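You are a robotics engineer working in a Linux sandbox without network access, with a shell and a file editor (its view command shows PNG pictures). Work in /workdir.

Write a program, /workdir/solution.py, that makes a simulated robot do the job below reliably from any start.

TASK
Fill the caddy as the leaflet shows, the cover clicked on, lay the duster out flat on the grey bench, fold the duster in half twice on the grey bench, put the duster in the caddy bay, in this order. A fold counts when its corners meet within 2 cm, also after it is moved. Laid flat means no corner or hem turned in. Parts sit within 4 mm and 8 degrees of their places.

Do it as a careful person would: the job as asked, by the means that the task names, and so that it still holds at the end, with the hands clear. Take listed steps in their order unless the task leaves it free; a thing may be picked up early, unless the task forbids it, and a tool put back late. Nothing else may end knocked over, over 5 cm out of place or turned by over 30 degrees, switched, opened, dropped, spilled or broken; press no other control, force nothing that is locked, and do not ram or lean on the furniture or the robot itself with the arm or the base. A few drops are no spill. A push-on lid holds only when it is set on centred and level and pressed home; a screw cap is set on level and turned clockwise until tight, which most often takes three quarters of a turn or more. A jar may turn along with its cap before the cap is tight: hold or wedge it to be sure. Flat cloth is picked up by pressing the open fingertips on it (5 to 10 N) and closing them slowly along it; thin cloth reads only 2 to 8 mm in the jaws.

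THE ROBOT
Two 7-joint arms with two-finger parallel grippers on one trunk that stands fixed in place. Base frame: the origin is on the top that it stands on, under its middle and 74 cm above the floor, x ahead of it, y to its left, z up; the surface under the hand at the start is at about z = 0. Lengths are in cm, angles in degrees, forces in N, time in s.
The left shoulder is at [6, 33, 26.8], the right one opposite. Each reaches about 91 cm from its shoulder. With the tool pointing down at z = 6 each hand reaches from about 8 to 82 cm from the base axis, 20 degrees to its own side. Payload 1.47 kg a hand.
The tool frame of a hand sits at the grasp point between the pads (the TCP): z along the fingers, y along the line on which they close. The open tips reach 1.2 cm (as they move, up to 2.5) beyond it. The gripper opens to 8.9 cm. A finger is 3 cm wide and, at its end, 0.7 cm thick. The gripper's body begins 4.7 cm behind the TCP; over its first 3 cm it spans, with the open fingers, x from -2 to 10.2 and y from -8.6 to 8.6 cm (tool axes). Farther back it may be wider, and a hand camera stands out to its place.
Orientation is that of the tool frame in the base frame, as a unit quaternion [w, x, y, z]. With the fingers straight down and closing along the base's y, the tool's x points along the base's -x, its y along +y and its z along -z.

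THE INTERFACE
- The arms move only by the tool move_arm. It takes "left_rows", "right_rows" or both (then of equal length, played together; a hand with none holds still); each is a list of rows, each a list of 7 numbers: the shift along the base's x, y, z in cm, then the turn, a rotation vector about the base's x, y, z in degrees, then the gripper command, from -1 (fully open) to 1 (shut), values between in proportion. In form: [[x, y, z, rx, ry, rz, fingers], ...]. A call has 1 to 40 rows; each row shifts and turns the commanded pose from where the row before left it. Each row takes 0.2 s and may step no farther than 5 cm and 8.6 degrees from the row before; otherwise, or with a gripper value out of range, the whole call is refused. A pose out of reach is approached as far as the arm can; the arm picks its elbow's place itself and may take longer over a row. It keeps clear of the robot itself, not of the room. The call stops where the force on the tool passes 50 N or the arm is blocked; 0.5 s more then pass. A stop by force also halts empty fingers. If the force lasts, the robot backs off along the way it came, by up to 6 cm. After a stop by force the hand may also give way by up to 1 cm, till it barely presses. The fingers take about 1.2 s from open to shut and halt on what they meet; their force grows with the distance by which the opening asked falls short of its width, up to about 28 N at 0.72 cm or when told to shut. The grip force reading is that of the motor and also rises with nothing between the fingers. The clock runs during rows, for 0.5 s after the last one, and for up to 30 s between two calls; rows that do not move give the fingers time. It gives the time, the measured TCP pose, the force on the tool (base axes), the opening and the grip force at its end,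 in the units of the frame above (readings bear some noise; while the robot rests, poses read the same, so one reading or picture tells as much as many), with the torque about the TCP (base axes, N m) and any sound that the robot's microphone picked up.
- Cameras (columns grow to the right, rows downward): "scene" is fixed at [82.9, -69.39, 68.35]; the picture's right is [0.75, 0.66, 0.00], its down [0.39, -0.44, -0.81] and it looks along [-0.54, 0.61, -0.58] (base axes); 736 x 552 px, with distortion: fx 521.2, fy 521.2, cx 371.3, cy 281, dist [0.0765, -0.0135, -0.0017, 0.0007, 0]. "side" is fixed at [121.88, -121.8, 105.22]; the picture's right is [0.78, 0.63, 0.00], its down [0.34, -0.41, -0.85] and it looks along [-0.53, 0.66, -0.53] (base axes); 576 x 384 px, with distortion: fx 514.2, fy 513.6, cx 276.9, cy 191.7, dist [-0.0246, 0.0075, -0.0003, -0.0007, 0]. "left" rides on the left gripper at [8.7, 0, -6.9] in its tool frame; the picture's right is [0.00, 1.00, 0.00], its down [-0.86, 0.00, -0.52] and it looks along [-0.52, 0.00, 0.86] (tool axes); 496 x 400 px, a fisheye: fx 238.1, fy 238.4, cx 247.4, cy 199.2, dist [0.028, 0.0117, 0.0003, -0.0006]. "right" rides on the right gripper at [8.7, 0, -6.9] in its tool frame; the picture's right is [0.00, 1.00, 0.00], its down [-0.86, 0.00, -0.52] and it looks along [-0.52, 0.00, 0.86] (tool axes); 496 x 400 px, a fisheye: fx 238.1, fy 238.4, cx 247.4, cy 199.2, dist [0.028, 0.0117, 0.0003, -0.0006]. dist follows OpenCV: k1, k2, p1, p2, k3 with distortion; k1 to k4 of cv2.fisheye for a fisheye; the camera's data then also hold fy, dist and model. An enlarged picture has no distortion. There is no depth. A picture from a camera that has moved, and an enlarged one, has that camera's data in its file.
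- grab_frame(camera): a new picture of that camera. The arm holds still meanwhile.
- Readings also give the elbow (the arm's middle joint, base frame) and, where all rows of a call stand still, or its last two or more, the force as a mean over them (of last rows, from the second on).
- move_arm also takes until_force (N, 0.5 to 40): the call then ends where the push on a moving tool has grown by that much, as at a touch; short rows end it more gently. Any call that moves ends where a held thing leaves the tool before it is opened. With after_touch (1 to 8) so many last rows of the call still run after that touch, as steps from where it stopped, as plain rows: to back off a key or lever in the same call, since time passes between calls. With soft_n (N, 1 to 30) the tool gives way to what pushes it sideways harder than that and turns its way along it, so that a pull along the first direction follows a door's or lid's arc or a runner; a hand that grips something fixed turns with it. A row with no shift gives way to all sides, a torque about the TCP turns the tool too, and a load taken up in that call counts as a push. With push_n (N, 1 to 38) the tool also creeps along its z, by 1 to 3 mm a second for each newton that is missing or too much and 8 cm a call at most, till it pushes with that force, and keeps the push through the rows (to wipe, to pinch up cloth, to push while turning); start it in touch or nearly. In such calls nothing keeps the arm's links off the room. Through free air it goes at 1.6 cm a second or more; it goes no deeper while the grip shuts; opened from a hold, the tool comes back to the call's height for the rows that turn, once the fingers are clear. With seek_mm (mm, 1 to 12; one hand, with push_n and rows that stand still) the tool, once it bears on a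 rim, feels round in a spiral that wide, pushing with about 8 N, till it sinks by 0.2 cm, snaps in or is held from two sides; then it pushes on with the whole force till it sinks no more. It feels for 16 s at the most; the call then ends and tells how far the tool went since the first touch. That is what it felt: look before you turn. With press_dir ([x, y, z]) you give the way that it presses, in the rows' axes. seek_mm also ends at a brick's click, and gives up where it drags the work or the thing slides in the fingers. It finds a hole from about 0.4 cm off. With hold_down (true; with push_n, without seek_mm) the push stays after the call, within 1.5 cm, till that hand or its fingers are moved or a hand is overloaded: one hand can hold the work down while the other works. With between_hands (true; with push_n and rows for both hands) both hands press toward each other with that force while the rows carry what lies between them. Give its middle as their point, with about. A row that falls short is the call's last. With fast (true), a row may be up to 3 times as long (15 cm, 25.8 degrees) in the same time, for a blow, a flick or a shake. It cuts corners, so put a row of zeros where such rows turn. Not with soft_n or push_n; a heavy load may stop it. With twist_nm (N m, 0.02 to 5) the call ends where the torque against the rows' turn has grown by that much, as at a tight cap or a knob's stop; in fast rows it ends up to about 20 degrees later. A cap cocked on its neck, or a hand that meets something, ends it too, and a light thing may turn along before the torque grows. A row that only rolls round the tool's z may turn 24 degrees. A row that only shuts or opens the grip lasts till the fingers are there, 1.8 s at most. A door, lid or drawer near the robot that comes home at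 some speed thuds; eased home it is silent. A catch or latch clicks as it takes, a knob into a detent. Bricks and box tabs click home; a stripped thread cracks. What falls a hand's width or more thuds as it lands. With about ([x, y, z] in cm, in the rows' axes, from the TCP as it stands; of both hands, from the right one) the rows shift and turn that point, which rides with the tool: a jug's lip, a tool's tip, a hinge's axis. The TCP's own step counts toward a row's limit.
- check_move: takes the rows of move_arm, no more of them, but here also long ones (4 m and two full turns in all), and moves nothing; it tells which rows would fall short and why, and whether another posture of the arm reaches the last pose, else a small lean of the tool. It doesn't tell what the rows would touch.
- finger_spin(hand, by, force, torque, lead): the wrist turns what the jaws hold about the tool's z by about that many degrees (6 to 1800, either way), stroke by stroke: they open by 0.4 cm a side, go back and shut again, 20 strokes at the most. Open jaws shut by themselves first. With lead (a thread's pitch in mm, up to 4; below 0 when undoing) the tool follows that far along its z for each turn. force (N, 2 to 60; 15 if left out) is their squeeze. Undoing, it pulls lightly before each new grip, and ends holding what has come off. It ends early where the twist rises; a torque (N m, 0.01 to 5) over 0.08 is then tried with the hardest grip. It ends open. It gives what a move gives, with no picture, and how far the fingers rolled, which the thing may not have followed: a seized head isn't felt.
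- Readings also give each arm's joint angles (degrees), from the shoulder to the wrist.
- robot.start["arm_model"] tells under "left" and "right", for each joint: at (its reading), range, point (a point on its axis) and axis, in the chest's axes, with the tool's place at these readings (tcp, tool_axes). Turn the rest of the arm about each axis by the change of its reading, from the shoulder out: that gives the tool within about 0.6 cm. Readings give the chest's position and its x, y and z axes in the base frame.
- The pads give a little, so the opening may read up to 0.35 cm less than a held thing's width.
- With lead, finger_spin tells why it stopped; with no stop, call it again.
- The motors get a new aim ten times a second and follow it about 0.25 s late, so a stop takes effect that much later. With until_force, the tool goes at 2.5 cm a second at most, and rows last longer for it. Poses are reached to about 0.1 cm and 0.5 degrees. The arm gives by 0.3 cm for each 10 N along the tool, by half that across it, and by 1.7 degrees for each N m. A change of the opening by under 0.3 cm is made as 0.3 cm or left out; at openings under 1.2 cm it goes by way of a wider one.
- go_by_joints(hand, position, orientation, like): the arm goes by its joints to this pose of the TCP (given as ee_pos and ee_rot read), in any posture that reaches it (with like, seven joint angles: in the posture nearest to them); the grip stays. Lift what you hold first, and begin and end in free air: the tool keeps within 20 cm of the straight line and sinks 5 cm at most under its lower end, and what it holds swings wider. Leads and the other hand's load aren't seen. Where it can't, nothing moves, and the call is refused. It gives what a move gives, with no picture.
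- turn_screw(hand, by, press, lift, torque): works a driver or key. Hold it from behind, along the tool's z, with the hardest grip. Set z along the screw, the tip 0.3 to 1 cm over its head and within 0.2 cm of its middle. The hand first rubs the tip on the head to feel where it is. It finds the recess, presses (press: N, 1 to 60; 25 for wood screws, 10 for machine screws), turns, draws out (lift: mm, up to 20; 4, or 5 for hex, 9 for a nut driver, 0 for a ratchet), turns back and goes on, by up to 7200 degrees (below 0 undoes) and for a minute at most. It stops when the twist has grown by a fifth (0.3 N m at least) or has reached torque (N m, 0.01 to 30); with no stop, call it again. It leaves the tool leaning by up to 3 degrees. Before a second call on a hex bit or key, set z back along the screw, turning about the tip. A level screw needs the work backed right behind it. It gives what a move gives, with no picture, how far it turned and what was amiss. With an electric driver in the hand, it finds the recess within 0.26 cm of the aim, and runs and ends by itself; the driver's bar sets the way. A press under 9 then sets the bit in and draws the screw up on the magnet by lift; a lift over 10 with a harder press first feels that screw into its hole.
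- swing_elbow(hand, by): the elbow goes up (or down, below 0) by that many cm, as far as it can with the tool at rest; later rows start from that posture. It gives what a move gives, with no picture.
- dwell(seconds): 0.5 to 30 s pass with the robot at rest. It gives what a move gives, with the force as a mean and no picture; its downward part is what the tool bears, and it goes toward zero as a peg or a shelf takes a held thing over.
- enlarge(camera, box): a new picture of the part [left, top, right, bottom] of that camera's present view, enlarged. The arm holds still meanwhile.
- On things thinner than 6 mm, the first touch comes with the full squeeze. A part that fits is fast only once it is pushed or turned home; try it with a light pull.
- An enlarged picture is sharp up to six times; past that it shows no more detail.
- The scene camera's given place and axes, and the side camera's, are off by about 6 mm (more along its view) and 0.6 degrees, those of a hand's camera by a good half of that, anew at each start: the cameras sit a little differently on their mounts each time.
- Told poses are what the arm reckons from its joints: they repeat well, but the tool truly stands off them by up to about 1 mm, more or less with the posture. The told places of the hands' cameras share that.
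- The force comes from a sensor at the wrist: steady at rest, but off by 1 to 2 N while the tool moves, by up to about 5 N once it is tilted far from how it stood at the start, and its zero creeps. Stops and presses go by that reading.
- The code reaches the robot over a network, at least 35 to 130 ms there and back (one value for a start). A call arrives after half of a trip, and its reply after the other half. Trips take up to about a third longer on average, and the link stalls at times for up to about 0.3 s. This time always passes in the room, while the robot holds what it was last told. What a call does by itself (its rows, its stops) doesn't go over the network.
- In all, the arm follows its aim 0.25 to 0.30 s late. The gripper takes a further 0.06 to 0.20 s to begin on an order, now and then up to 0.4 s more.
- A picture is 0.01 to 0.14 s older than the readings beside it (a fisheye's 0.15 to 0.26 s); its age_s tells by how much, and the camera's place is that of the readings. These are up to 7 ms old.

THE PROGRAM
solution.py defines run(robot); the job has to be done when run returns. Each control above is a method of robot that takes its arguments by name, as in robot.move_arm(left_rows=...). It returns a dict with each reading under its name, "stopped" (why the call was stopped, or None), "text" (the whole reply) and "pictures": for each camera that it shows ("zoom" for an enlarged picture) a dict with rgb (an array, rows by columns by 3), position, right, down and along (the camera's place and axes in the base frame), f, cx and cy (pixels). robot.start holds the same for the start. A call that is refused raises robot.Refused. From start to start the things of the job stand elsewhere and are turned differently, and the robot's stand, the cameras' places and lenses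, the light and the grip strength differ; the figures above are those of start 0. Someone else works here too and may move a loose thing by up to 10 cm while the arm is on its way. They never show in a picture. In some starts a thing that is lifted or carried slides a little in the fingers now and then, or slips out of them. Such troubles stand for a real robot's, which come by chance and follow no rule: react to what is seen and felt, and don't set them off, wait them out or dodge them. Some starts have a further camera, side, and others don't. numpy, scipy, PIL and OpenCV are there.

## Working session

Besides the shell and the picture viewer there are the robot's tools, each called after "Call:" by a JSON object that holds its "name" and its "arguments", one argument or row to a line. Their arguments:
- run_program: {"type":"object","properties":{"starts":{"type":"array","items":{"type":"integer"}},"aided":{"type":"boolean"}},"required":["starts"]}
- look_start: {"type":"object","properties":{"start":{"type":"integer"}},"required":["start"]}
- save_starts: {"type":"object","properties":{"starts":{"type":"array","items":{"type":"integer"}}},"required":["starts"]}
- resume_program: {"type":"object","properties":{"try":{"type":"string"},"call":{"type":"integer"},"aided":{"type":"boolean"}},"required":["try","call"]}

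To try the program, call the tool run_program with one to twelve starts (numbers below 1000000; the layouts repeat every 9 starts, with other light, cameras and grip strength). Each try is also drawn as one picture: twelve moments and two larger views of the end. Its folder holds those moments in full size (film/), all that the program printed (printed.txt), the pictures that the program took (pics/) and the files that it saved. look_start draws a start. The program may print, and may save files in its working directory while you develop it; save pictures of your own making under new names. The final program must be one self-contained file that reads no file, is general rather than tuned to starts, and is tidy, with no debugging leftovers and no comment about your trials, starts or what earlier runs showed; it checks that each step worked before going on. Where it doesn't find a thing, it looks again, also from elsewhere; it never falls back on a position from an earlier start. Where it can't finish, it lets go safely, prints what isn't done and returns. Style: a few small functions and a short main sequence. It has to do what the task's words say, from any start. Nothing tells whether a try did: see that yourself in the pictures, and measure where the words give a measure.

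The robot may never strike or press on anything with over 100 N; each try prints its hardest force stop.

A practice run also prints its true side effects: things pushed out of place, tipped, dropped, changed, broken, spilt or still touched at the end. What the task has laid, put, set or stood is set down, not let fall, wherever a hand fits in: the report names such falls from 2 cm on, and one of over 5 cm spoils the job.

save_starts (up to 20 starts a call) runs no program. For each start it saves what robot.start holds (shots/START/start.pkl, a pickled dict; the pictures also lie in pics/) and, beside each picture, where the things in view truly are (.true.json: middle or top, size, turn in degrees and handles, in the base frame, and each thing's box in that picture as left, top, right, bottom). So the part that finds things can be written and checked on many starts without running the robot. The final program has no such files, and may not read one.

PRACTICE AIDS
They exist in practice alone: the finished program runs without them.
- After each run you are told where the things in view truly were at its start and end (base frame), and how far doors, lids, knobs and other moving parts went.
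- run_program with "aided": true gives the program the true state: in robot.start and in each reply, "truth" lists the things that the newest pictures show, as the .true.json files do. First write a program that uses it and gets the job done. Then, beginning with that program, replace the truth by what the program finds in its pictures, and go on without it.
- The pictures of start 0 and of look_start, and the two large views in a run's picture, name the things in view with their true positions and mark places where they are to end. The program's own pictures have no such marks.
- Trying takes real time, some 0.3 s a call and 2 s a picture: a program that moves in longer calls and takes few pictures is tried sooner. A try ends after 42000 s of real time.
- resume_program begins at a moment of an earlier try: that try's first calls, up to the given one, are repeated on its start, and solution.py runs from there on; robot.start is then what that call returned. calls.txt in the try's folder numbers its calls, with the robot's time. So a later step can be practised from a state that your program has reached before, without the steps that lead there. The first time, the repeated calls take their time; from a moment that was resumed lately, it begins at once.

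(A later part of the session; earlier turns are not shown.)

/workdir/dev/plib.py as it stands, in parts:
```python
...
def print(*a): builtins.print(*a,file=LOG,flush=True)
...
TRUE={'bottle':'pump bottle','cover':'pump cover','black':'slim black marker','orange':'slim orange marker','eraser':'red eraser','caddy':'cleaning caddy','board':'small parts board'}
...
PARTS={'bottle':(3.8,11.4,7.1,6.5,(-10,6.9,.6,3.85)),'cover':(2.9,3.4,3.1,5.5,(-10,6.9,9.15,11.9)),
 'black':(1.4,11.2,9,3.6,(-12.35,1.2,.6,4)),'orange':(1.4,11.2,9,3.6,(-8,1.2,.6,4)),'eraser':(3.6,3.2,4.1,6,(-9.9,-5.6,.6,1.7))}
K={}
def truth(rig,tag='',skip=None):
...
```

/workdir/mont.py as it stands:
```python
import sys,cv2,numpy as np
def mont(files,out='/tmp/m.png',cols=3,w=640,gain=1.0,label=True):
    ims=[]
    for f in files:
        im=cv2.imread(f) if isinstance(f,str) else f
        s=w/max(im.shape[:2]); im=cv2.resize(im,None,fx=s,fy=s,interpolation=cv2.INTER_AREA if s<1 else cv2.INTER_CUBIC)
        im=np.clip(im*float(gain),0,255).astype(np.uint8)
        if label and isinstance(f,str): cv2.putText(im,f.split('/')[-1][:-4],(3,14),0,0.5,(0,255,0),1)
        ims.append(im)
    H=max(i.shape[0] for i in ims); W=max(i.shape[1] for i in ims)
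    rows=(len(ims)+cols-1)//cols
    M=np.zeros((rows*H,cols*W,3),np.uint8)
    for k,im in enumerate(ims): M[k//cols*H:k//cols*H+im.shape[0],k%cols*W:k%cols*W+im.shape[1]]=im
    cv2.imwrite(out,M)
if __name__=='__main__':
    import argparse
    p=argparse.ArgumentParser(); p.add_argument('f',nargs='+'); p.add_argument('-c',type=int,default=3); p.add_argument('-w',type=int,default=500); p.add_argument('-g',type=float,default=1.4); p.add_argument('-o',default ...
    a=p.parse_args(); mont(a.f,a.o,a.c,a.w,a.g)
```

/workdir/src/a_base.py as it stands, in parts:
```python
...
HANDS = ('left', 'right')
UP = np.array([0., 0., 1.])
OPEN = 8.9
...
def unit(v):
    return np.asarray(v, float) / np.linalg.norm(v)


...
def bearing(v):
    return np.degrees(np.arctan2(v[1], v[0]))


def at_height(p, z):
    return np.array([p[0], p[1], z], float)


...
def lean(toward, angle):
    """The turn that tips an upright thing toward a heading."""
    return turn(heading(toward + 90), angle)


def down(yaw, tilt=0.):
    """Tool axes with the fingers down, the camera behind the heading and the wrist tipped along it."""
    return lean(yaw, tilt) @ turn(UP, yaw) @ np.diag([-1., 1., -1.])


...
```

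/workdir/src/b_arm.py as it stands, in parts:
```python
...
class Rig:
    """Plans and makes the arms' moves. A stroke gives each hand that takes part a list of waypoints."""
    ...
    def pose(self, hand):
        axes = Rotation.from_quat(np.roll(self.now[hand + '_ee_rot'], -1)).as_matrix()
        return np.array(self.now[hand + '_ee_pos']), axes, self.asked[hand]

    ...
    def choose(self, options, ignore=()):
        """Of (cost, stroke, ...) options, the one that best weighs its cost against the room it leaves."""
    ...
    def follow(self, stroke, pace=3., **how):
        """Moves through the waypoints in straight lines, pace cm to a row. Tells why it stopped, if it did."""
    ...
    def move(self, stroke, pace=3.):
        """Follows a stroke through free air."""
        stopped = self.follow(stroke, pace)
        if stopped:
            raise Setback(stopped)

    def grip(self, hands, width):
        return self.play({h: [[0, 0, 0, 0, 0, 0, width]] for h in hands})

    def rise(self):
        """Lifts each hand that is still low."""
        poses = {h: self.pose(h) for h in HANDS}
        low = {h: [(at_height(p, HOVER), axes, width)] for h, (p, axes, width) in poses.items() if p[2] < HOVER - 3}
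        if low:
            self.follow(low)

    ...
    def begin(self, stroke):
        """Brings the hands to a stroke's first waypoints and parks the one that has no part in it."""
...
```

```bash
cd /workdir
python3 - <<'EOF'
import pickle,cv2,numpy as np
V=pickle.load(open('/workdir/runs/020_start0/views.pkl','rb'))
print(type(V),len(V)); 
for i,v in enumerate(V):
    print(i,type(v), [type(x) for x in v] if isinstance(v,(list,tuple)) else list(v))
    break
EOF
ls runs/020_start0/pics | grep png | tr '\n' ' '; python3 mont.py $(ls runs/020_start0/pics/*zoom.png | tail -6) -w 496 -c 3 -g 1.5
```

```text
<class 'list'> 24
0 <class 'dict'> ['tag', 'cam', 'pic', 'p', 'R', 'w']
000_left.png 000_right.png 000_scene.png 000_side.png 004_zoom.png 007_zoom.png 009_zoom.png 011_zoom.png 016_left.png 017_zoom.png 020_left.png 021_zoom.png 023_left.png 024_zoom.png 027_left.png 028_zoom.png 031_left.png 032_zoom.png 034_left.png 035_zoom.png 038_right.png 039_zoom.png 041_right.png 042_zoom.png 045_right.png 046_zoom.png 048_right.png 049_zoom.png 
```

View /tmp/m.png

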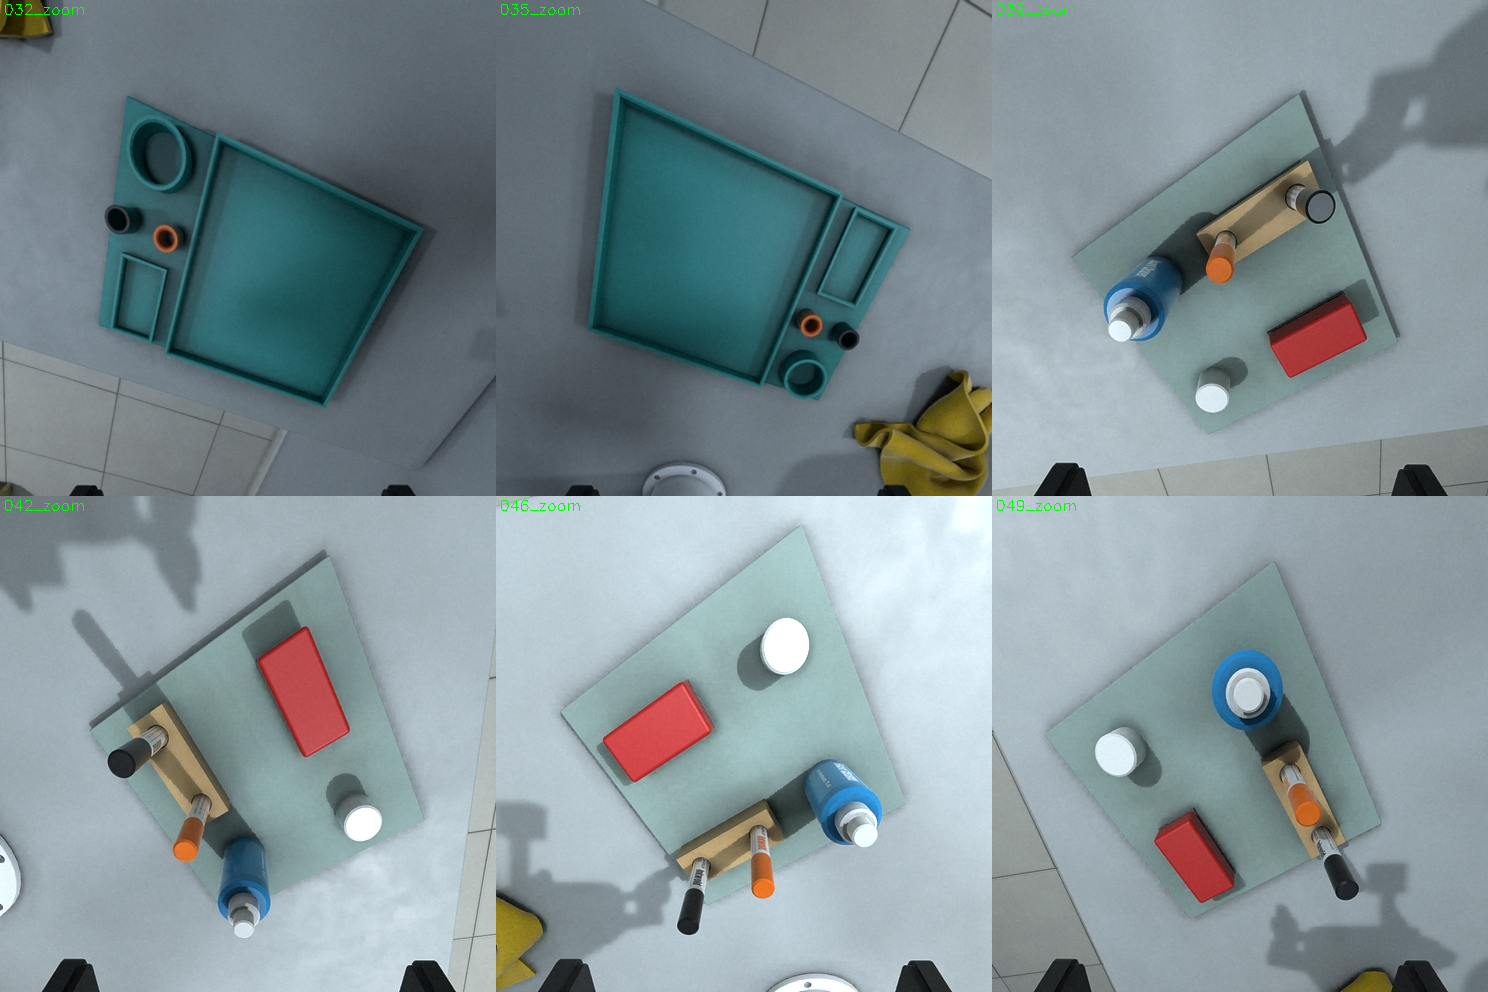

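```bash
cd /workdir && cat > dev/p4.py <<'EOF'
import pickle
def lookout(target,d,yaw,tilt):
    R=down(yaw,tilt); return np.array(target,float)-R@(np.array([8.7,0,-6.9])+d*np.array([-.33,0,.945])),R,OPEN
D=[]
def snap(rig,h,tag,target=None,half=None):
    r=rig.robot.grab_frame(camera=h); c=r['pictures'][h]; D.append(dict(tag=tag,hand=h,pic=c,pose=rig.pose(h),truth=r['truth']))
    if target is not None:
        d=np.array([c['right'],c['down'],c['along']])@(np.array(target)-c['position']); th=np.arctan2(np.hypot(*d[:2]),d[2]); u,v=np.array([c['cx'],c['cy']])+c['f']*th*unit(d[:2])
        u=np.clip(u,half,495-half); v=np.clip(v,half,399-half)
        r=rig.robot.enlarge(camera=h,box=[int(u-half),int(v-half),int(u+half),int(v+half)]); D.append(dict(tag=tag+'_z',hand=h,pic=r['pictures']['zoom'],pose=rig.pose(h),truth=r['truth']))
def go(rig,hs,target,d,yaws,tilts,tag,half=None):
    opts=[(i*.3+j*.3,{h:[lookout(target,d,y,t)]}) for h in hs for i,y in enumerate(yaws) for j,t in enumerate(tilts)]
    try:
        st=rig.choose(opts)[1]; rig.begin(st); snap(rig,list(st)[0],tag,target if half else None,half)
    except (Setback,rig.robot.Refused) as e: print('FAIL',tag,e)
def run(robot):
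    rig=Rig(robot); truth(rig)
    for h in HANDS: snap(rig,h,'start')
    for h,y in (('left',20),('right',-20)):
        go(rig,[h],(32,y,0),55,[180],[31],'high')
    c=np.array(K['caddy']['centre']); b=np.array(K['board']['centre'])
    for h in HANDS:
        sh=bearing(rig.arms[h].shoulder-c)
        for k in (0,100,-100): go(rig,[h],c,36,[sh+k,sh+k*.7,sh+k*1.3],[15,0,30,-15],'caddy',120)
    for h in HANDS:
        sh=bearing(rig.arms[h].shoulder-b)
        for k in (0,120,-120): go(rig,[h],b+3*UP,36,[sh+k,sh+k*.7,sh+k*1.3],[15,0,30,-15],'board',100)
    if SIDE:
        for n in PARTS: go(rig,['right'],K[n]['centre'],30,[K['board']['yaw']+90,K['board']['yaw']+60],[-35],'side',50)
    pickle.dump(D,open('views.pkl','wb'))
SIDE=True
EOF
cat src/a_base.py src/b_arm.py dev/plib.py dev/p4.py > solution.py
```

```text
(no output)
```

Call:
{"name": "run_program", "arguments": {
  "starts": [0],
  "aided": true
}}

```text
start 0: the program ran to its end; ended at 88 s after 69 calls; force stops 0; side effects: none; picture: runs/035_start0/film.png
truly, at the start (base frame, cm): pump bottle middle [33.5, -36.5, 6.6], turned 111.0 degrees; slim black marker middle [29.2, -25.3, 6.9], turned 111.0 degrees; slim orange marker middle [31.2, -30.4, 6.9], turned 111.0 degrees; red eraser middle [39.7, -24.6, 2.5], turned 111.0 degrees; pump cover middle [43.2, -33.9, 2.6], turned 111.0 degrees; duster middle [27.4, 2.8, 2.0], its own corners [[36.1, 7.5, 0.3], [35.7, -2.5, 0.4], [17.6, -3.1, 0.3], [26.1, 14.9, 0.6]], 29% lying open; grey bench top [12.6, -2.0, 0.0], turned -90.0 degrees; caddy bay top [37.6, 39.0, 0.6], turned 90.0 degrees; cleaning caddy middle [37.6, 35.0, 2.0], turned 90.0 degrees; small parts board middle [36.4, -30.1, 1.9], turned 111.0 degrees
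truly, at the end (base frame, cm): pump bottle middle [33.5, -36.5, 6.6], turned 111.0 degrees; slim black marker middle [29.2, -25.3, 6.9], turned 111.0 degrees; slim orange marker middle [31.2, -30.4, 6.9], turned 111.0 degrees; red eraser middle [39.7, -24.6, 2.5], turned 111.0 degrees; pump cover middle [43.2, -33.9, 2.6], turned 111.0 degrees; duster middle [27.4, 2.8, 2.0], its own corners [[36.1, 7.5, 0.3], [35.7, -2.5, 0.4], [17.6, -3.1, 0.3], [26.1, 14.9, 0.6]], 29% lying open; grey bench top [12.6, -2.0, 0.0], turned -90.0 degrees; caddy bay top [37.6, 39.0, 0.6], turned 90.0 degrees; small parts board middle [36.4, -30.1, 1.9], turned 111.0 degrees; board eraser middle [68.0, 64.6, 25.9], turned 0.0 degrees
```

```bash
cd /workdir && d=$(ls -d runs/* | tail -1); cat $d/log.txt; python3 - <<EOF
import pickle,cv2,numpy as np,sys
sys.path.insert(0,'/workdir')
from mont import mont
D=pickle.load(open('$d/views.pkl','rb')); print([(v['tag'],v['hand'][0]) for v in D])
mont([v['pic']['rgb'][...,::-1].copy() for v in D if v['tag'] in('high','side_z')],cols=4,w=480,gain=1.4)
EOF
```

```text
FAIL high no safe way for the arms
FAIL high no safe way for the arms
FAIL caddy no safe way for the arms
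[('start', 'l'), ('start', 'r'), ('caddy', 'l'), ('caddy_z', 'l'), ('caddy', 'l'), ('caddy_z', 'l'), ('caddy', 'l'), ('caddy_z', 'l'), ('caddy', 'r'), ('caddy_z', 'r'), ('caddy', 'r'), ('caddy_z', 'r'), ('board', 'l'), ('board_z', 'l'), ('board', 'l'), ('board_z', 'l'), ('board', 'l'), ('board_z', 'l'), ('board', 'r'), ('board_z', 'r'), ('board', 'r'), ('board_z', 'r'), ('board', 'r'), ('board_z', 'r'), ('side', 'r'), ('side_z', 'r'), ('side', 'r'), ('side_z', 'r'), ('side', 'r'), ('side_z', 'r'), ('side', 'r'), ('side_z', 'r'), ('side', 'r'), ('side_z', 'r')]
```

View /tmp/m.png

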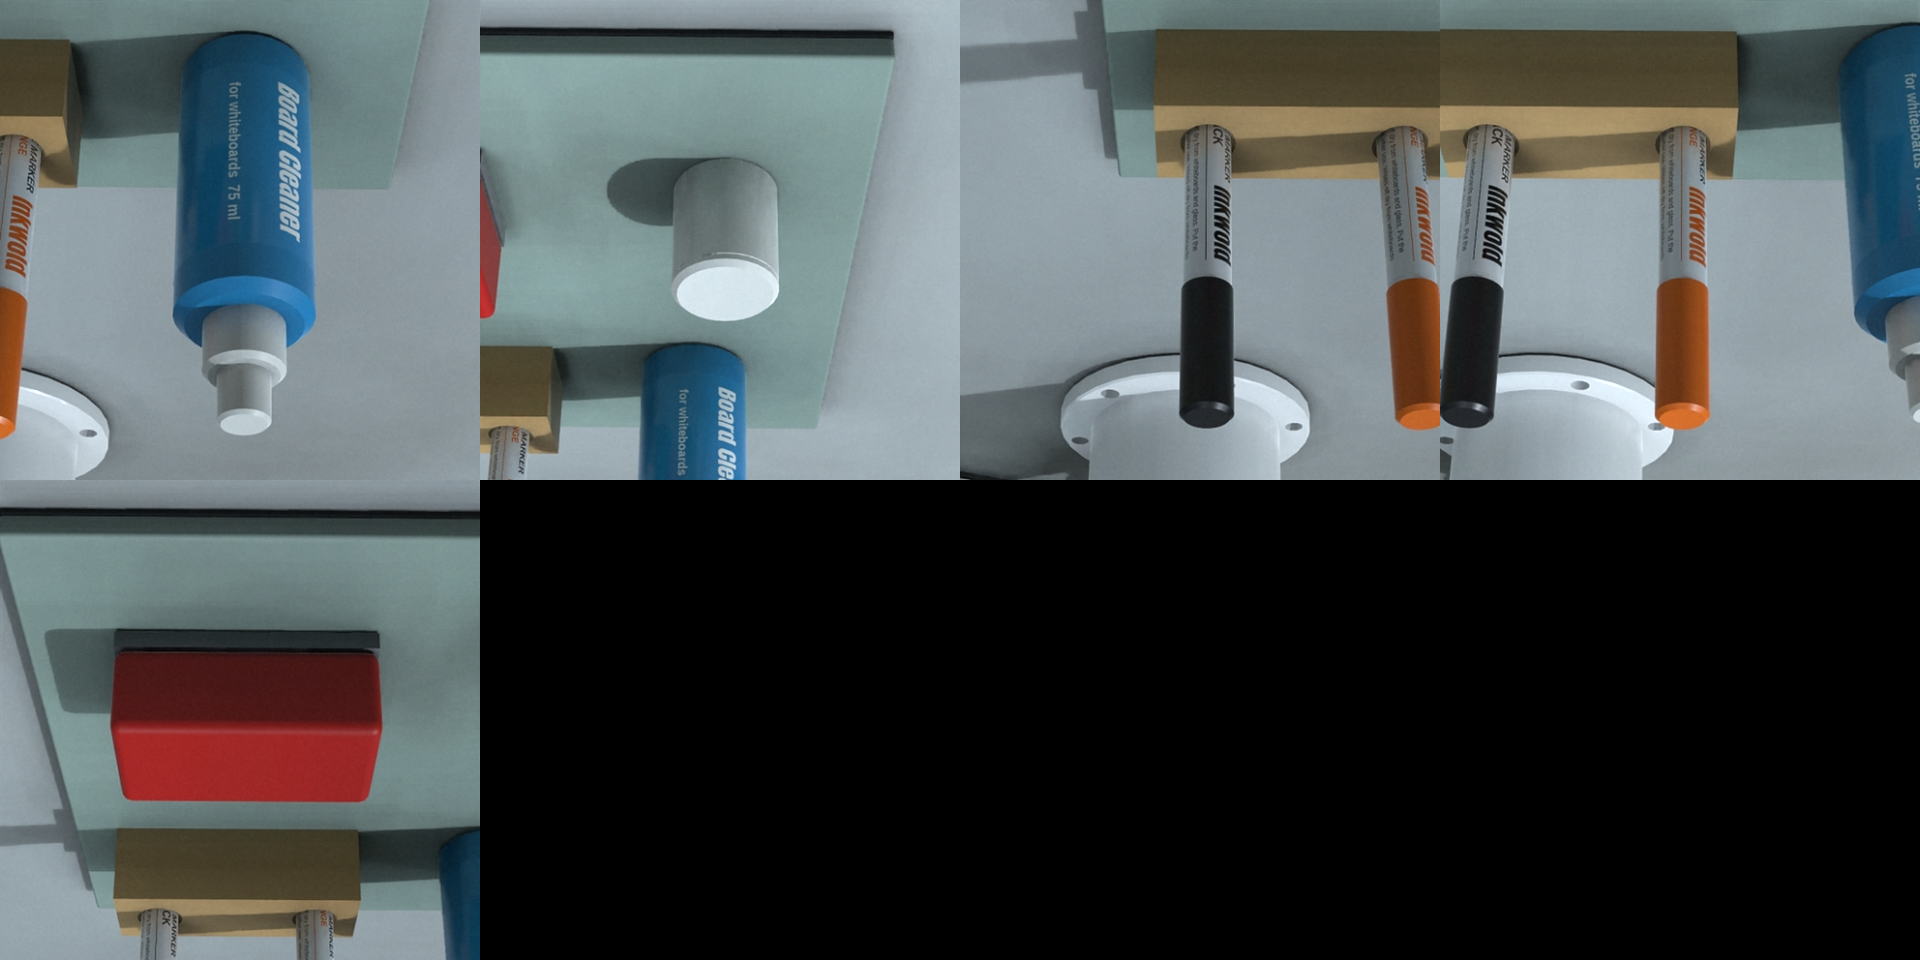

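```bash
cd /workdir && cat > dev/p5.py <<'EOF'
import pickle
def lookout(target,d,yaw,tilt):
    R=down(yaw,tilt); return np.array(target,float)-R@(np.array([8.7,0,-6.9])+d*np.array([-.33,0,.945])),R,OPEN
D=[]
def snap(rig,h,tag,target=None,span=None):
    r=rig.robot.grab_frame(camera=h); c=r['pictures'][h]; truth(rig)
    if target is not None:
        d=np.array([c['right'],c['down'],c['along']])@(np.array(target)-c['position']); th=np.arctan2(np.hypot(*d[:2]),d[2]); u,v=np.array([c['cx'],c['cy']])+c['f']*th*unit(d[:2])
        half=min(190,c['f']*np.arctan(span/2/np.linalg.norm(d)))
        u=np.clip(u,half,495-half); v=np.clip(v,half,399-half)
        c=rig.robot.enlarge(camera=h,box=[int(u-half),int(v-half),int(u+half),int(v+half)])['pictures']['zoom']
    for x in r['truth']:
        for k,n in TRUE.items():
            if x['name']==n: K[k]=x
    D.append(dict(tag=tag,hand=h,pic=c,pose=rig.pose(h),truth=dict(K)))
def look(rig,hs,target,d,n,tag,span=None):
    used=[]
    for _ in range(n):
        opts=[(sum(3*max(0,np.cos(np.radians(y-u))+.5) for u in used)+abs(t+10)/30,{h:[lookout(target,d,y,t)]},y) for h in hs for y in range(0,360,30) for t in (-10,10,30)]
        try:
            _,st,y=rig.choose(opts); used.append(y); rig.begin(st); snap(rig,list(st)[0],tag,target if span else None,span)
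        except (Setback,rig.robot.Refused) as e: print('FAIL',tag,e)
def drop(rig,name,rng,where):
    w,ht,gz,op,_=PARTS[name]; truth(rig); x=K[name]; g=at_height(x['centre'],x['foot_top_z'][0]+gz); top=13.5+gz
    opts=[]
    for a,h in product((x['yaw'],x['yaw']+180) if name=='eraser' else range(0,360,30),HANDS):
        A=down(a); B=lean(a+(90 if name=='eraser' else 0),40)@A
        opts.append((0,{h:[(at_height(g,top),A,op),(g,A,op),(at_height(g,top),A,w),(at_height(where,top),B,w)]},h))
    try:
        _,st,h=rig.choose(opts,(name,)); P=st[h]; rig.begin(st); snap(rig,h,'hover_'+name,x['centre'],22)
        rig.move({h:[(at_height(g,x['foot_top_z'][1]+4.5),P[1][1],op)]}); snap(rig,h,'pre_'+name,x['centre'],16)
        if np.linalg.norm(np.subtract(K[name]['centre'],x['centre']))>.3: rig.rise(); return drop(rig,name,rng,where)
        rig.follow({h:[P[1]]},until_force=8); snap(rig,h,'at_'+name)
        if np.linalg.norm(np.subtract(K[name]['centre'],x['centre']))>.3: rig.rise(); return drop(rig,name,rng,where)
        rig.grip([h],0); rig.move({h:[(*P[2][:2],0),(*P[3][:2],0)]}); snap(rig,h,'held_'+name); rig.grip([h],op); rig.robot.dwell(seconds=3)
    except (Setback,rig.robot.Refused) as e: print('FAIL',name,e); rig.rise()
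    truth(rig); print('dropped',name,K[name])
    if K[name]['centre'][2]>0: look(rig,HANDS,at_height(K[name]['centre'],3)+rng.uniform(-4,4,3)*[1,1,0],36,2,'fallen_'+name,36)
def run(robot):
    rig=Rig(robot); truth(rig); rng=np.random.default_rng(int(abs(robot.start['left_ee_pos'][0]*100)))
    for h in HANDS: snap(rig,h,'start')
    for h,y in (('left',20),('right',-20)): look(rig,[h],(33,y,0),50,2,'high')
    c=np.array(K['caddy']['centre']); b=np.array(K['board']['centre'])
    for h in HANDS: look(rig,[h],c,38,3,'caddy',42)
    look(rig,HANDS,b+3*UP,38,2,'board',36)
    m=(b+c)/2; e=unit(c-b)
    try:
        for name,f in zip(('eraser','bottle','orange','cover','black'),rng.permutation([(-12,8),(-12,-8),(0,0),(10,-12),(4,12)])):
            drop(rig,name,rng,m+f[0]*e+f[1]*np.cross(e,UP)-4*np.cross(e,UP))
    finally: pickle.dump(D,open('views.pkl','wb'))
EOF
cat src/a_base.py src/b_arm.py dev/plib.py dev/p5.py > solution.py
```

```text
(no output)
```

Call:
{"name": "run_program", "arguments": {
  "starts": [18,19,20,21,22,23,24,25,26],
  "aided": true
}}

```text
start 18: the program ran to its end; ended at 213 s after 198 calls; force stops 0; side effects: none; picture: runs/036_start18/film.png
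truly, at the start (base frame, cm): pump bottle middle [33.5, -36.5, 6.6], turned 111.0 degrees; slim black marker middle [29.2, -25.3, 6.9], turned 111.0 degrees; slim orange marker middle [31.2, -30.4, 6.9], turned 111.0 degrees; red eraser middle [39.7, -24.6, 2.5], turned 111.0 degrees; pump cover middle [43.2, -33.9, 2.6], turned 111.0 degrees; duster middle [27.4, 2.8, 2.0], its own corners [[36.1, 7.5, 0.3], [35.7, -2.5, 0.4], [17.6, -3.1, 0.3], [26.1, 14.9, 0.6]], 29% lying open; grey bench top [12.6, -2.0, 0.0], turned -90.0 degrees; caddy bay top [37.6, 39.0, 0.6], turned 90.0 degrees; small parts board middle [36.4, -30.1, 1.9], turned 111.0 degrees; cleaning caddy middle [37.6, 35.0, 2.0], turned 90.0 degrees
truly, at the end (base frame, cm): pump bottle middle [33.5, -36.5, 6.6], turned 111.0 degrees; slim black marker middle [27.8, -21.6, 0.7], turned -67.0 degrees; slim orange marker middle [24.1, 10.0, 2.0], turned 100.0 degrees; red eraser middle [38.3, -8.7, 1.8], turned 139.0 degrees; pump cover middle [51.6, -1.9, 1.7], turned 42.0 degrees; duster middle [27.3, 2.9, 1.8], its own corners [[37.7, 7.0, 0.3], [35.8, -2.7, 0.3], [17.8, -3.5, 0.3], [25.9, 15.1, 0.7]], 32% lying open; grey bench top [12.6, -2.0, 0.0], turned -90.0 degrees; caddy bay top [37.6, 39.0, 0.6], turned 90.0 degrees; small parts board middle [36.4, -30.0, 1.9], turned 111.0 degrees

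start 19: the program ran to its end; ended at 236 s after 216 calls; force stops 0; side effects: none; picture: runs/036_start19/film.png
truly, at the start (base frame, cm): pump bottle middle [30.6, -30.1, 6.6], turned 98.0 degrees; slim black marker middle [28.9, -18.2, 6.9], turned 98.0 degrees; slim orange marker middle [29.7, -23.7, 6.9], turned 98.0 degrees; red eraser middle [39.3, -19.8, 2.5], turned 98.0 degrees; pump cover middle [40.6, -29.8, 2.6], turned 98.0 degrees; duster middle [27.4, 2.8, 2.0], its own corners [[36.1, 7.5, 0.3], [35.7, -2.5, 0.4], [17.6, -3.1, 0.3], [26.1, 14.9, 0.6]], 29% lying open; grey bench top [12.6, -2.0, 0.0], turned -90.0 degrees; caddy bay top [37.6, 39.0, 0.6], turned 90.0 degrees; small parts board middle [34.8, -24.5, 1.9], turned 98.0 degrees; cleaning caddy middle [37.6, 35.0, 2.0], turned 90.0 degrees
truly, at the end (base frame, cm): pump bottle middle [42.7, 14.5, 1.9], turned -61.0 degrees; slim black marker middle [27.2, 14.9, 1.0], turned 76.0 degrees; slim orange marker middle [39.9, -0.1, 0.7], turned 179.0 degrees; red eraser middle [17.8, -6.0, 2.0], turned 95.0 degrees; pump cover middle [45.1, 5.4, 1.5], turned 31.0 degrees; duster middle [27.1, 2.9, 1.8], its own corners [[38.2, 6.5, 0.5], [36.1, -2.8, 0.3], [17.2, -2.5, 0.2], [26.1, 15.3, 0.2]], 31% lying open; grey bench top [12.6, -2.0, 0.0], turned -90.0 degrees; caddy bay top [37.6, 39.1, 0.6], turned 90.0 degrees; board eraser middle [68.0, 64.6, 25.9], turned 0.0 degrees; cleaning caddy middle [37.6, 35.1, 2.0], turned 90.0 degrees

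start 20: the program ran to its end; ended at 149 s after 150 calls; force stops 0; side effects: none; picture: runs/036_start20/film.png
truly, at the start (base frame, cm): pump bottle middle [6.8, -17.0, 6.6], turned 52.0 degrees; slim black marker middle [14.2, -7.5, 6.9], turned 52.0 degrees; slim orange marker middle [10.8, -11.9, 6.9], turned 52.0 degrees; red eraser middle [20.2, -16.1, 2.5], turned 52.0 degrees; pump cover middle [14.0, -23.9, 2.6], turned 52.0 degrees; duster middle [28.4, 10.9, 2.0], its own corners [[37.9, 8.1, 0.3], [30.5, 1.3, 0.4], [17.4, 13.6, 0.3], [36.1, 20.4, 0.6]], 29% lying open; grey bench top [14.6, 18.0, 0.0], turned -135.0 degrees; caddy bay top [61.2, 29.3, 0.6], turned 45.0 degrees; cleaning caddy middle [58.4, 26.5, 2.0], turned 45.0 degrees; small parts board middle [13.8, -16.1, 1.9], turned 52.0 degrees
truly, at the end (base frame, cm): pump bottle middle [6.8, -16.9, 6.6], turned 52.0 degrees; slim black marker middle [35.1, -5.6, 0.7], turned 94.0 degrees; slim orange marker middle [52.4, 6.9, 0.7], turned 6.0 degrees; red eraser middle [20.2, -16.0, 2.5], turned 52.0 degrees; pump cover middle [14.0, -23.9, 2.6], turned 52.0 degrees; duster middle [28.5, 10.9, 1.8], its own corners [[38.7, 4.9, 0.3], [30.2, 1.0, 0.3], [17.3, 13.5, 0.3], [36.1, 20.4, 0.4]], 31% lying open; grey bench top [14.6, 18.0, 0.0], turned -135.0 degrees; caddy bay top [61.2, 29.3, 0.6], turned 45.0 degrees; small parts board middle [13.8, -16.1, 1.9], turned 52.0 degrees; cleaning caddy middle [58.4, 26.5, 2.0], turned 45.0 degrees

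start 21: the program ran to its end; ended at 188 s after 179 calls; force stops 0; side effects: cc bottle on the floor; picture: runs/036_start21/film.png
truly, at the start (base frame, cm): pump bottle middle [8.9, -11.6, 6.6], turned 19.0 degrees; slim black marker middle [20.2, -7.6, 6.9], turned 19.0 degrees; slim orange marker middle [15.0, -9.4, 6.9], turned 19.0 degrees; red eraser middle [20.7, -18.1, 2.5], turned 19.0 degrees; pump cover middle [11.2, -21.4, 2.6], turned 19.0 degrees; duster middle [28.4, 10.9, 2.0], its own corners [[37.9, 8.1, 0.3], [30.5, 1.3, 0.4], [17.4, 13.6, 0.3], [36.1, 20.4, 0.6]], 29% lying open; grey bench top [14.6, 18.0, 0.0], turned -135.0 degrees; caddy bay top [61.2, 29.3, 0.6], turned 45.0 degrees; cleaning caddy middle [58.4, 26.5, 2.0], turned 45.0 degrees; small parts board middle [15.2, -14.7, 1.9], turned 19.0 degrees
truly, at the end (base frame, cm): pump bottle middle [50.5, -28.0, -72.1], turned 47.0 degrees; slim black marker middle [50.2, 3.7, 0.7], turned 96.0 degrees; slim orange marker middle [35.5, -4.4, 0.7], turned -50.0 degrees; red eraser middle [30.6, 25.3, 3.5], turned -58.0 degrees; pump cover middle [11.2, -21.3, 2.6], turned 20.0 degrees; duster middle [28.4, 11.0, 1.8], its own corners [[38.6, 4.8, 0.4], [29.7, 0.8, 0.3], [17.3, 13.5, 0.3], [36.1, 20.6, 0.4]], 32% lying open; grey bench top [14.6, 18.0, 0.0], turned -135.0 degrees; caddy bay top [61.2, 29.3, 0.6], turned 45.0 degrees; cleaning caddy middle [58.4, 26.5, 2.0], turned 45.0 degrees

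start 22: the program ran to its end; ended at 256 s after 210 calls; force stops 0; side effects: none; picture: runs/036_start22/film.png
truly, at the start (base frame, cm): pump bottle middle [30.5, -35.4, 6.6], turned 86.0 degrees; slim black marker middle [31.3, -23.5, 6.9], turned 86.0 degrees; slim orange marker middle [30.9, -28.9, 6.9], turned 86.0 degrees; red eraser middle [41.1, -27.1, 2.5], turned 86.0 degrees; pump cover middle [40.4, -37.1, 2.6], turned 86.0 degrees; duster middle [27.4, 2.8, 2.0], its own corners [[36.1, 7.5, 0.3], [35.7, -2.5, 0.4], [17.6, -3.1, 0.3], [26.1, 14.9, 0.6]], 29% lying open; grey bench top [12.6, -2.0, 0.0], turned -90.0 degrees; caddy bay top [37.6, 39.0, 0.6], turned 90.0 degrees; small parts board middle [35.8, -30.8, 1.9], turned 86.0 degrees; cleaning caddy middle [37.6, 35.0, 2.0], turned 90.0 degrees
truly, at the end (base frame, cm):

start 23: the program ran to its end; ended at 224 s after 200 calls; force stops 0; side effects: none; picture: runs/036_start23/film.png
truly, at the start (base frame, cm): pump bottle middle [32.1, -33.4, 6.6], turned 84.0 degrees; slim black marker middle [33.4, -21.5, 6.9], turned 84.0 degrees; slim orange marker middle [32.8, -26.9, 6.9], turned 84.0 degrees; red eraser middle [43.0, -25.5, 2.5], turned 84.0 degrees; pump cover middle [41.9, -35.4, 2.6], turned 84.0 degrees; duster middle [27.4, 2.8, 2.0], its own corners [[36.1, 7.5, 0.3], [35.7, -2.5, 0.4], [17.6, -3.1, 0.3], [26.1, 14.9, 0.6]], 29% lying open; grey bench top [12.6, -2.0, 0.0], turned -90.0 degrees; caddy bay top [37.6, 39.0, 0.6], turned 90.0 degrees; small parts board middle [37.6, -29.0, 1.9], turned 84.0 degrees; cleaning caddy middle [37.6, 35.0, 2.0], turned 90.0 degrees
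truly, at the end (base frame, cm): pump bottle middle [32.1, -33.4, 6.6], turned 84.0 degrees; slim black marker middle [40.1, 5.3, 1.4], turned 111.0 degrees; slim orange marker middle [45.8, 13.6, 0.7], turned -1.0 degrees; red eraser middle [10.2, 13.1, 1.8], turned 97.0 degrees; pump cover middle [31.0, -14.0, 1.5], turned -4.0 degrees; duster middle [27.3, 2.8, 1.8], its own corners [[38.7, 6.0, 0.3], [35.7, -2.8, 0.3], [17.7, -3.3, 0.3], [26.1, 15.1, 0.5]], 31% lying open; grey bench top [12.6, -2.0, 0.0], turned -90.0 degrees; caddy bay top [37.6, 39.0, 0.6], turned 90.0 degrees; board eraser middle [68.0, 64.6, 25.9], turned 0.0 degrees; small parts board middle [37.6, -29.0, 1.9], turned 84.0 degrees

start 24: the program ran to its end; ended at 210 s after 189 calls; force stops 0; side effects: cc orange on the floor; picture: runs/036_start24/film.png
truly, at the start (base frame, cm): pump bottle middle [31.4, -32.9, 6.6], turned 83.0 degrees; slim black marker middle [32.9, -21.0, 6.9], turned 83.0 degrees; slim orange marker middle [32.2, -26.5, 6.9], turned 83.0 degrees; red eraser middle [42.5, -25.3, 2.5], turned 83.0 degrees; pump cover middle [41.2, -35.2, 2.6], turned 83.0 degrees; duster middle [27.4, 2.8, 2.0], its own corners [[36.1, 7.5, 0.3], [35.7, -2.5, 0.4], [17.6, -3.1, 0.3], [26.1, 14.9, 0.6]], 29% lying open; grey bench top [12.6, -2.0, 0.0], turned -90.0 degrees; caddy bay top [37.6, 39.0, 0.6], turned 90.0 degrees; small parts board middle [37.0, -28.6, 1.9], turned 83.0 degrees; cleaning caddy middle [37.6, 35.0, 2.0], turned 90.0 degrees
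truly, at the end (base frame, cm): pump bottle middle [31.4, -32.9, 6.6], turned 83.0 degrees; slim black marker middle [47.6, -6.6, 0.7], turned 110.0 degrees; slim orange marker middle [83.2, -8.5, -73.3], turned -132.0 degrees; red eraser middle [23.2, -7.9, 2.2], turned 104.0 degrees; pump cover middle [39.8, 15.8, 1.7], turned -70.0 degrees; duster middle [27.3, 3.0, 1.7], its own corners [[38.7, 5.9, 0.3], [35.7, -3.0, 0.3], [17.6, -3.1, 0.3], [26.1, 15.0, 0.5]], 31% lying open; grey bench top [12.6, -2.0, 0.0], turned -90.0 degrees; caddy bay top [37.6, 39.0, 0.6], turned 90.0 degrees; board eraser middle [68.0, 64.6, 25.9], turned 0.0 degrees; small parts board middle [37.0, -28.6, 1.9], turned 83.0 degrees

start 25: the program ran to its end; ended at 224 s after 200 calls; force stops 0; side effects: none; picture: runs/036_start25/film.png
truly, at the start (base frame, cm): pump bottle middle [32.2, -34.4, 6.6], turned 109.0 degrees; slim black marker middle [28.4, -23.0, 6.9], turned 109.0 degrees; slim orange marker middle [30.2, -28.2, 6.9], turned 109.0 degrees; red eraser middle [38.8, -22.7, 2.5], turned 109.0 degrees; pump cover middle [42.0, -32.2, 2.6], turned 109.0 degrees; duster middle [27.4, 2.8, 2.0], its own corners [[36.1, 7.5, 0.3], [35.7, -2.5, 0.4], [17.6, -3.1, 0.3], [26.1, 14.9, 0.6]], 29% lying open; grey bench top [12.6, -2.0, 0.0], turned -90.0 degrees; caddy bay top [37.6, 39.0, 0.6], turned 90.0 degrees; small parts board middle [35.4, -28.1, 1.9], turned 109.0 degrees; cleaning caddy middle [37.6, 35.0, 2.0], turned 90.0 degrees
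truly, at the end (base frame, cm): pump bottle middle [32.2, -34.4, 6.6], turned 109.0 degrees; slim black marker middle [41.4, 17.8, 0.7], turned 60.0 degrees; slim orange marker middle [20.0, 8.7, 1.1], turned 171.0 degrees; red eraser middle [36.1, -11.1, 1.8], turned 102.0 degrees; pump cover middle [50.5, 3.5, 1.5], turned 58.0 degrees; duster middle [27.4, 2.8, 1.8], its own corners [[38.9, 5.9, 0.3], [35.8, -2.6, 0.3], [17.6, -3.2, 0.3], [26.1, 15.0, 0.5]], 31% lying open; grey bench top [12.6, -2.0, 0.0], turned -90.0 degrees; caddy bay top [37.6, 39.0, 0.6], turned 90.0 degrees; cleaning caddy middle [37.6, 35.0, 2.0], turned 90.0 degrees

start 26: the program ran to its end; ended at 231 s after 218 calls; force stops 2, the hardest at 60 N; side effects: none; picture: runs/036_start26/film.png
truly, at the start (base frame, cm): pump bottle middle [30.0, -21.3, 6.6], turned 84.0 degrees; slim black marker middle [31.3, -9.4, 6.9], turned 84.0 degrees; slim orange marker middle [30.7, -14.8, 6.9], turned 84.0 degrees; red eraser middle [40.9, -13.5, 2.5], turned 84.0 degrees; pump cover middle [39.8, -23.4, 2.6], turned 84.0 degrees; duster middle [27.4, 12.8, 2.0], its own corners [[36.1, 17.5, 0.3], [35.7, 7.5, 0.4], [17.7, 6.9, 0.3], [26.1, 24.9, 0.6]], 29% lying open; grey bench top [12.6, 8.0, 0.0], turned -90.0 degrees; caddy bay top [37.6, 49.0, 0.6], turned 90.0 degrees; small parts board middle [35.5, -16.9, 1.9], turned 84.0 degrees; cleaning caddy middle [37.6, 45.0, 2.0], turned 90.0 degrees
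truly, at the end (base frame, cm): pump bottle middle [43.5, 4.7, 1.9], turned 140.0 degrees; slim black marker middle [30.5, 3.2, 0.7], turned 113.0 degrees; slim orange marker middle [43.6, 23.9, 0.7], turned 11.0 degrees; red eraser middle [27.1, 26.5, 1.8], turned -33.0 degrees; pump cover middle [-27.3, 42.2, 1.5], turned -29.0 degrees; duster middle [27.4, 12.9, 1.8], its own corners [[37.9, 16.8, 0.3], [35.7, 7.1, 0.3], [17.8, 6.6, 0.3], [25.6, 25.1, 0.5]], 31% lying open; grey bench top [12.6, 8.0, 0.0], turned -90.0 degrees; caddy bay top [37.6, 49.0, 0.6], turned 90.0 degrees; small parts board middle [35.5, -16.9, 1.9], turned 84.0 degrees
```

```bash
cd /workdir; for d in runs/036*; do echo == $d; grep -E 'FAIL' $d/log.txt | cut -c1-120; done; du -sh runs; df -h . | tail -1
```

```text
== runs/036_start18
FAIL bottle no safe way for the arms
FAIL fallen_black it found no way there; nothing moved
== runs/036_start19
FAIL fallen_black it found no way there; nothing moved
== runs/036_start20
FAIL eraser it found no way there; nothing moved
FAIL bottle it found no way there; nothing moved
FAIL fallen_bottle it found no way there; nothing moved
FAIL cover no safe way for the arms
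FAIL fallen_cover it found no way there; nothing moved
== runs/036_start21
FAIL cover no safe way for the arms
== runs/036_start22
FAIL bottle no safe way for the arms
== runs/036_start23
FAIL bottle no safe way for the arms
== runs/036_start24
FAIL bottle no safe way for the arms
== runs/036_start25
FAIL bottle no safe way for the arms
== runs/036_start26
FAIL fallen_cover stopped (left hand): the force on the tool passed its limit at 60 N (the readings are from after the s
FAIL fallen_cover stopped (left hand): the force on the tool passed its limit at 50 N (the readings are from after the s
1.3G	runs
/dev/vda        252G  2.8G   79G   4% /
```

```bash
cd /workdir
cat > /tmp/s1.py <<'EOF'
import pickle,glob,cv2,numpy as np,sys
sys.path.insert(0,'/workdir')
from mont import mont
ims=[]
for f in sorted(glob.glob('/workdir/runs/036*/views.pkl')):
    D=pickle.load(open(f,'rb'))
    ims+=[[v for v in D if v['tag']=='board'][0]['pic']['rgb'][...,::-1].copy(),[v for v in D if v['tag']=='high'][1]['pic']['rgb'][...,::-1].copy()]
mont(ims,cols=6,w=320,gain=1.)
EOF
python3 /tmp/s1.py
```

```text
(no output)
```

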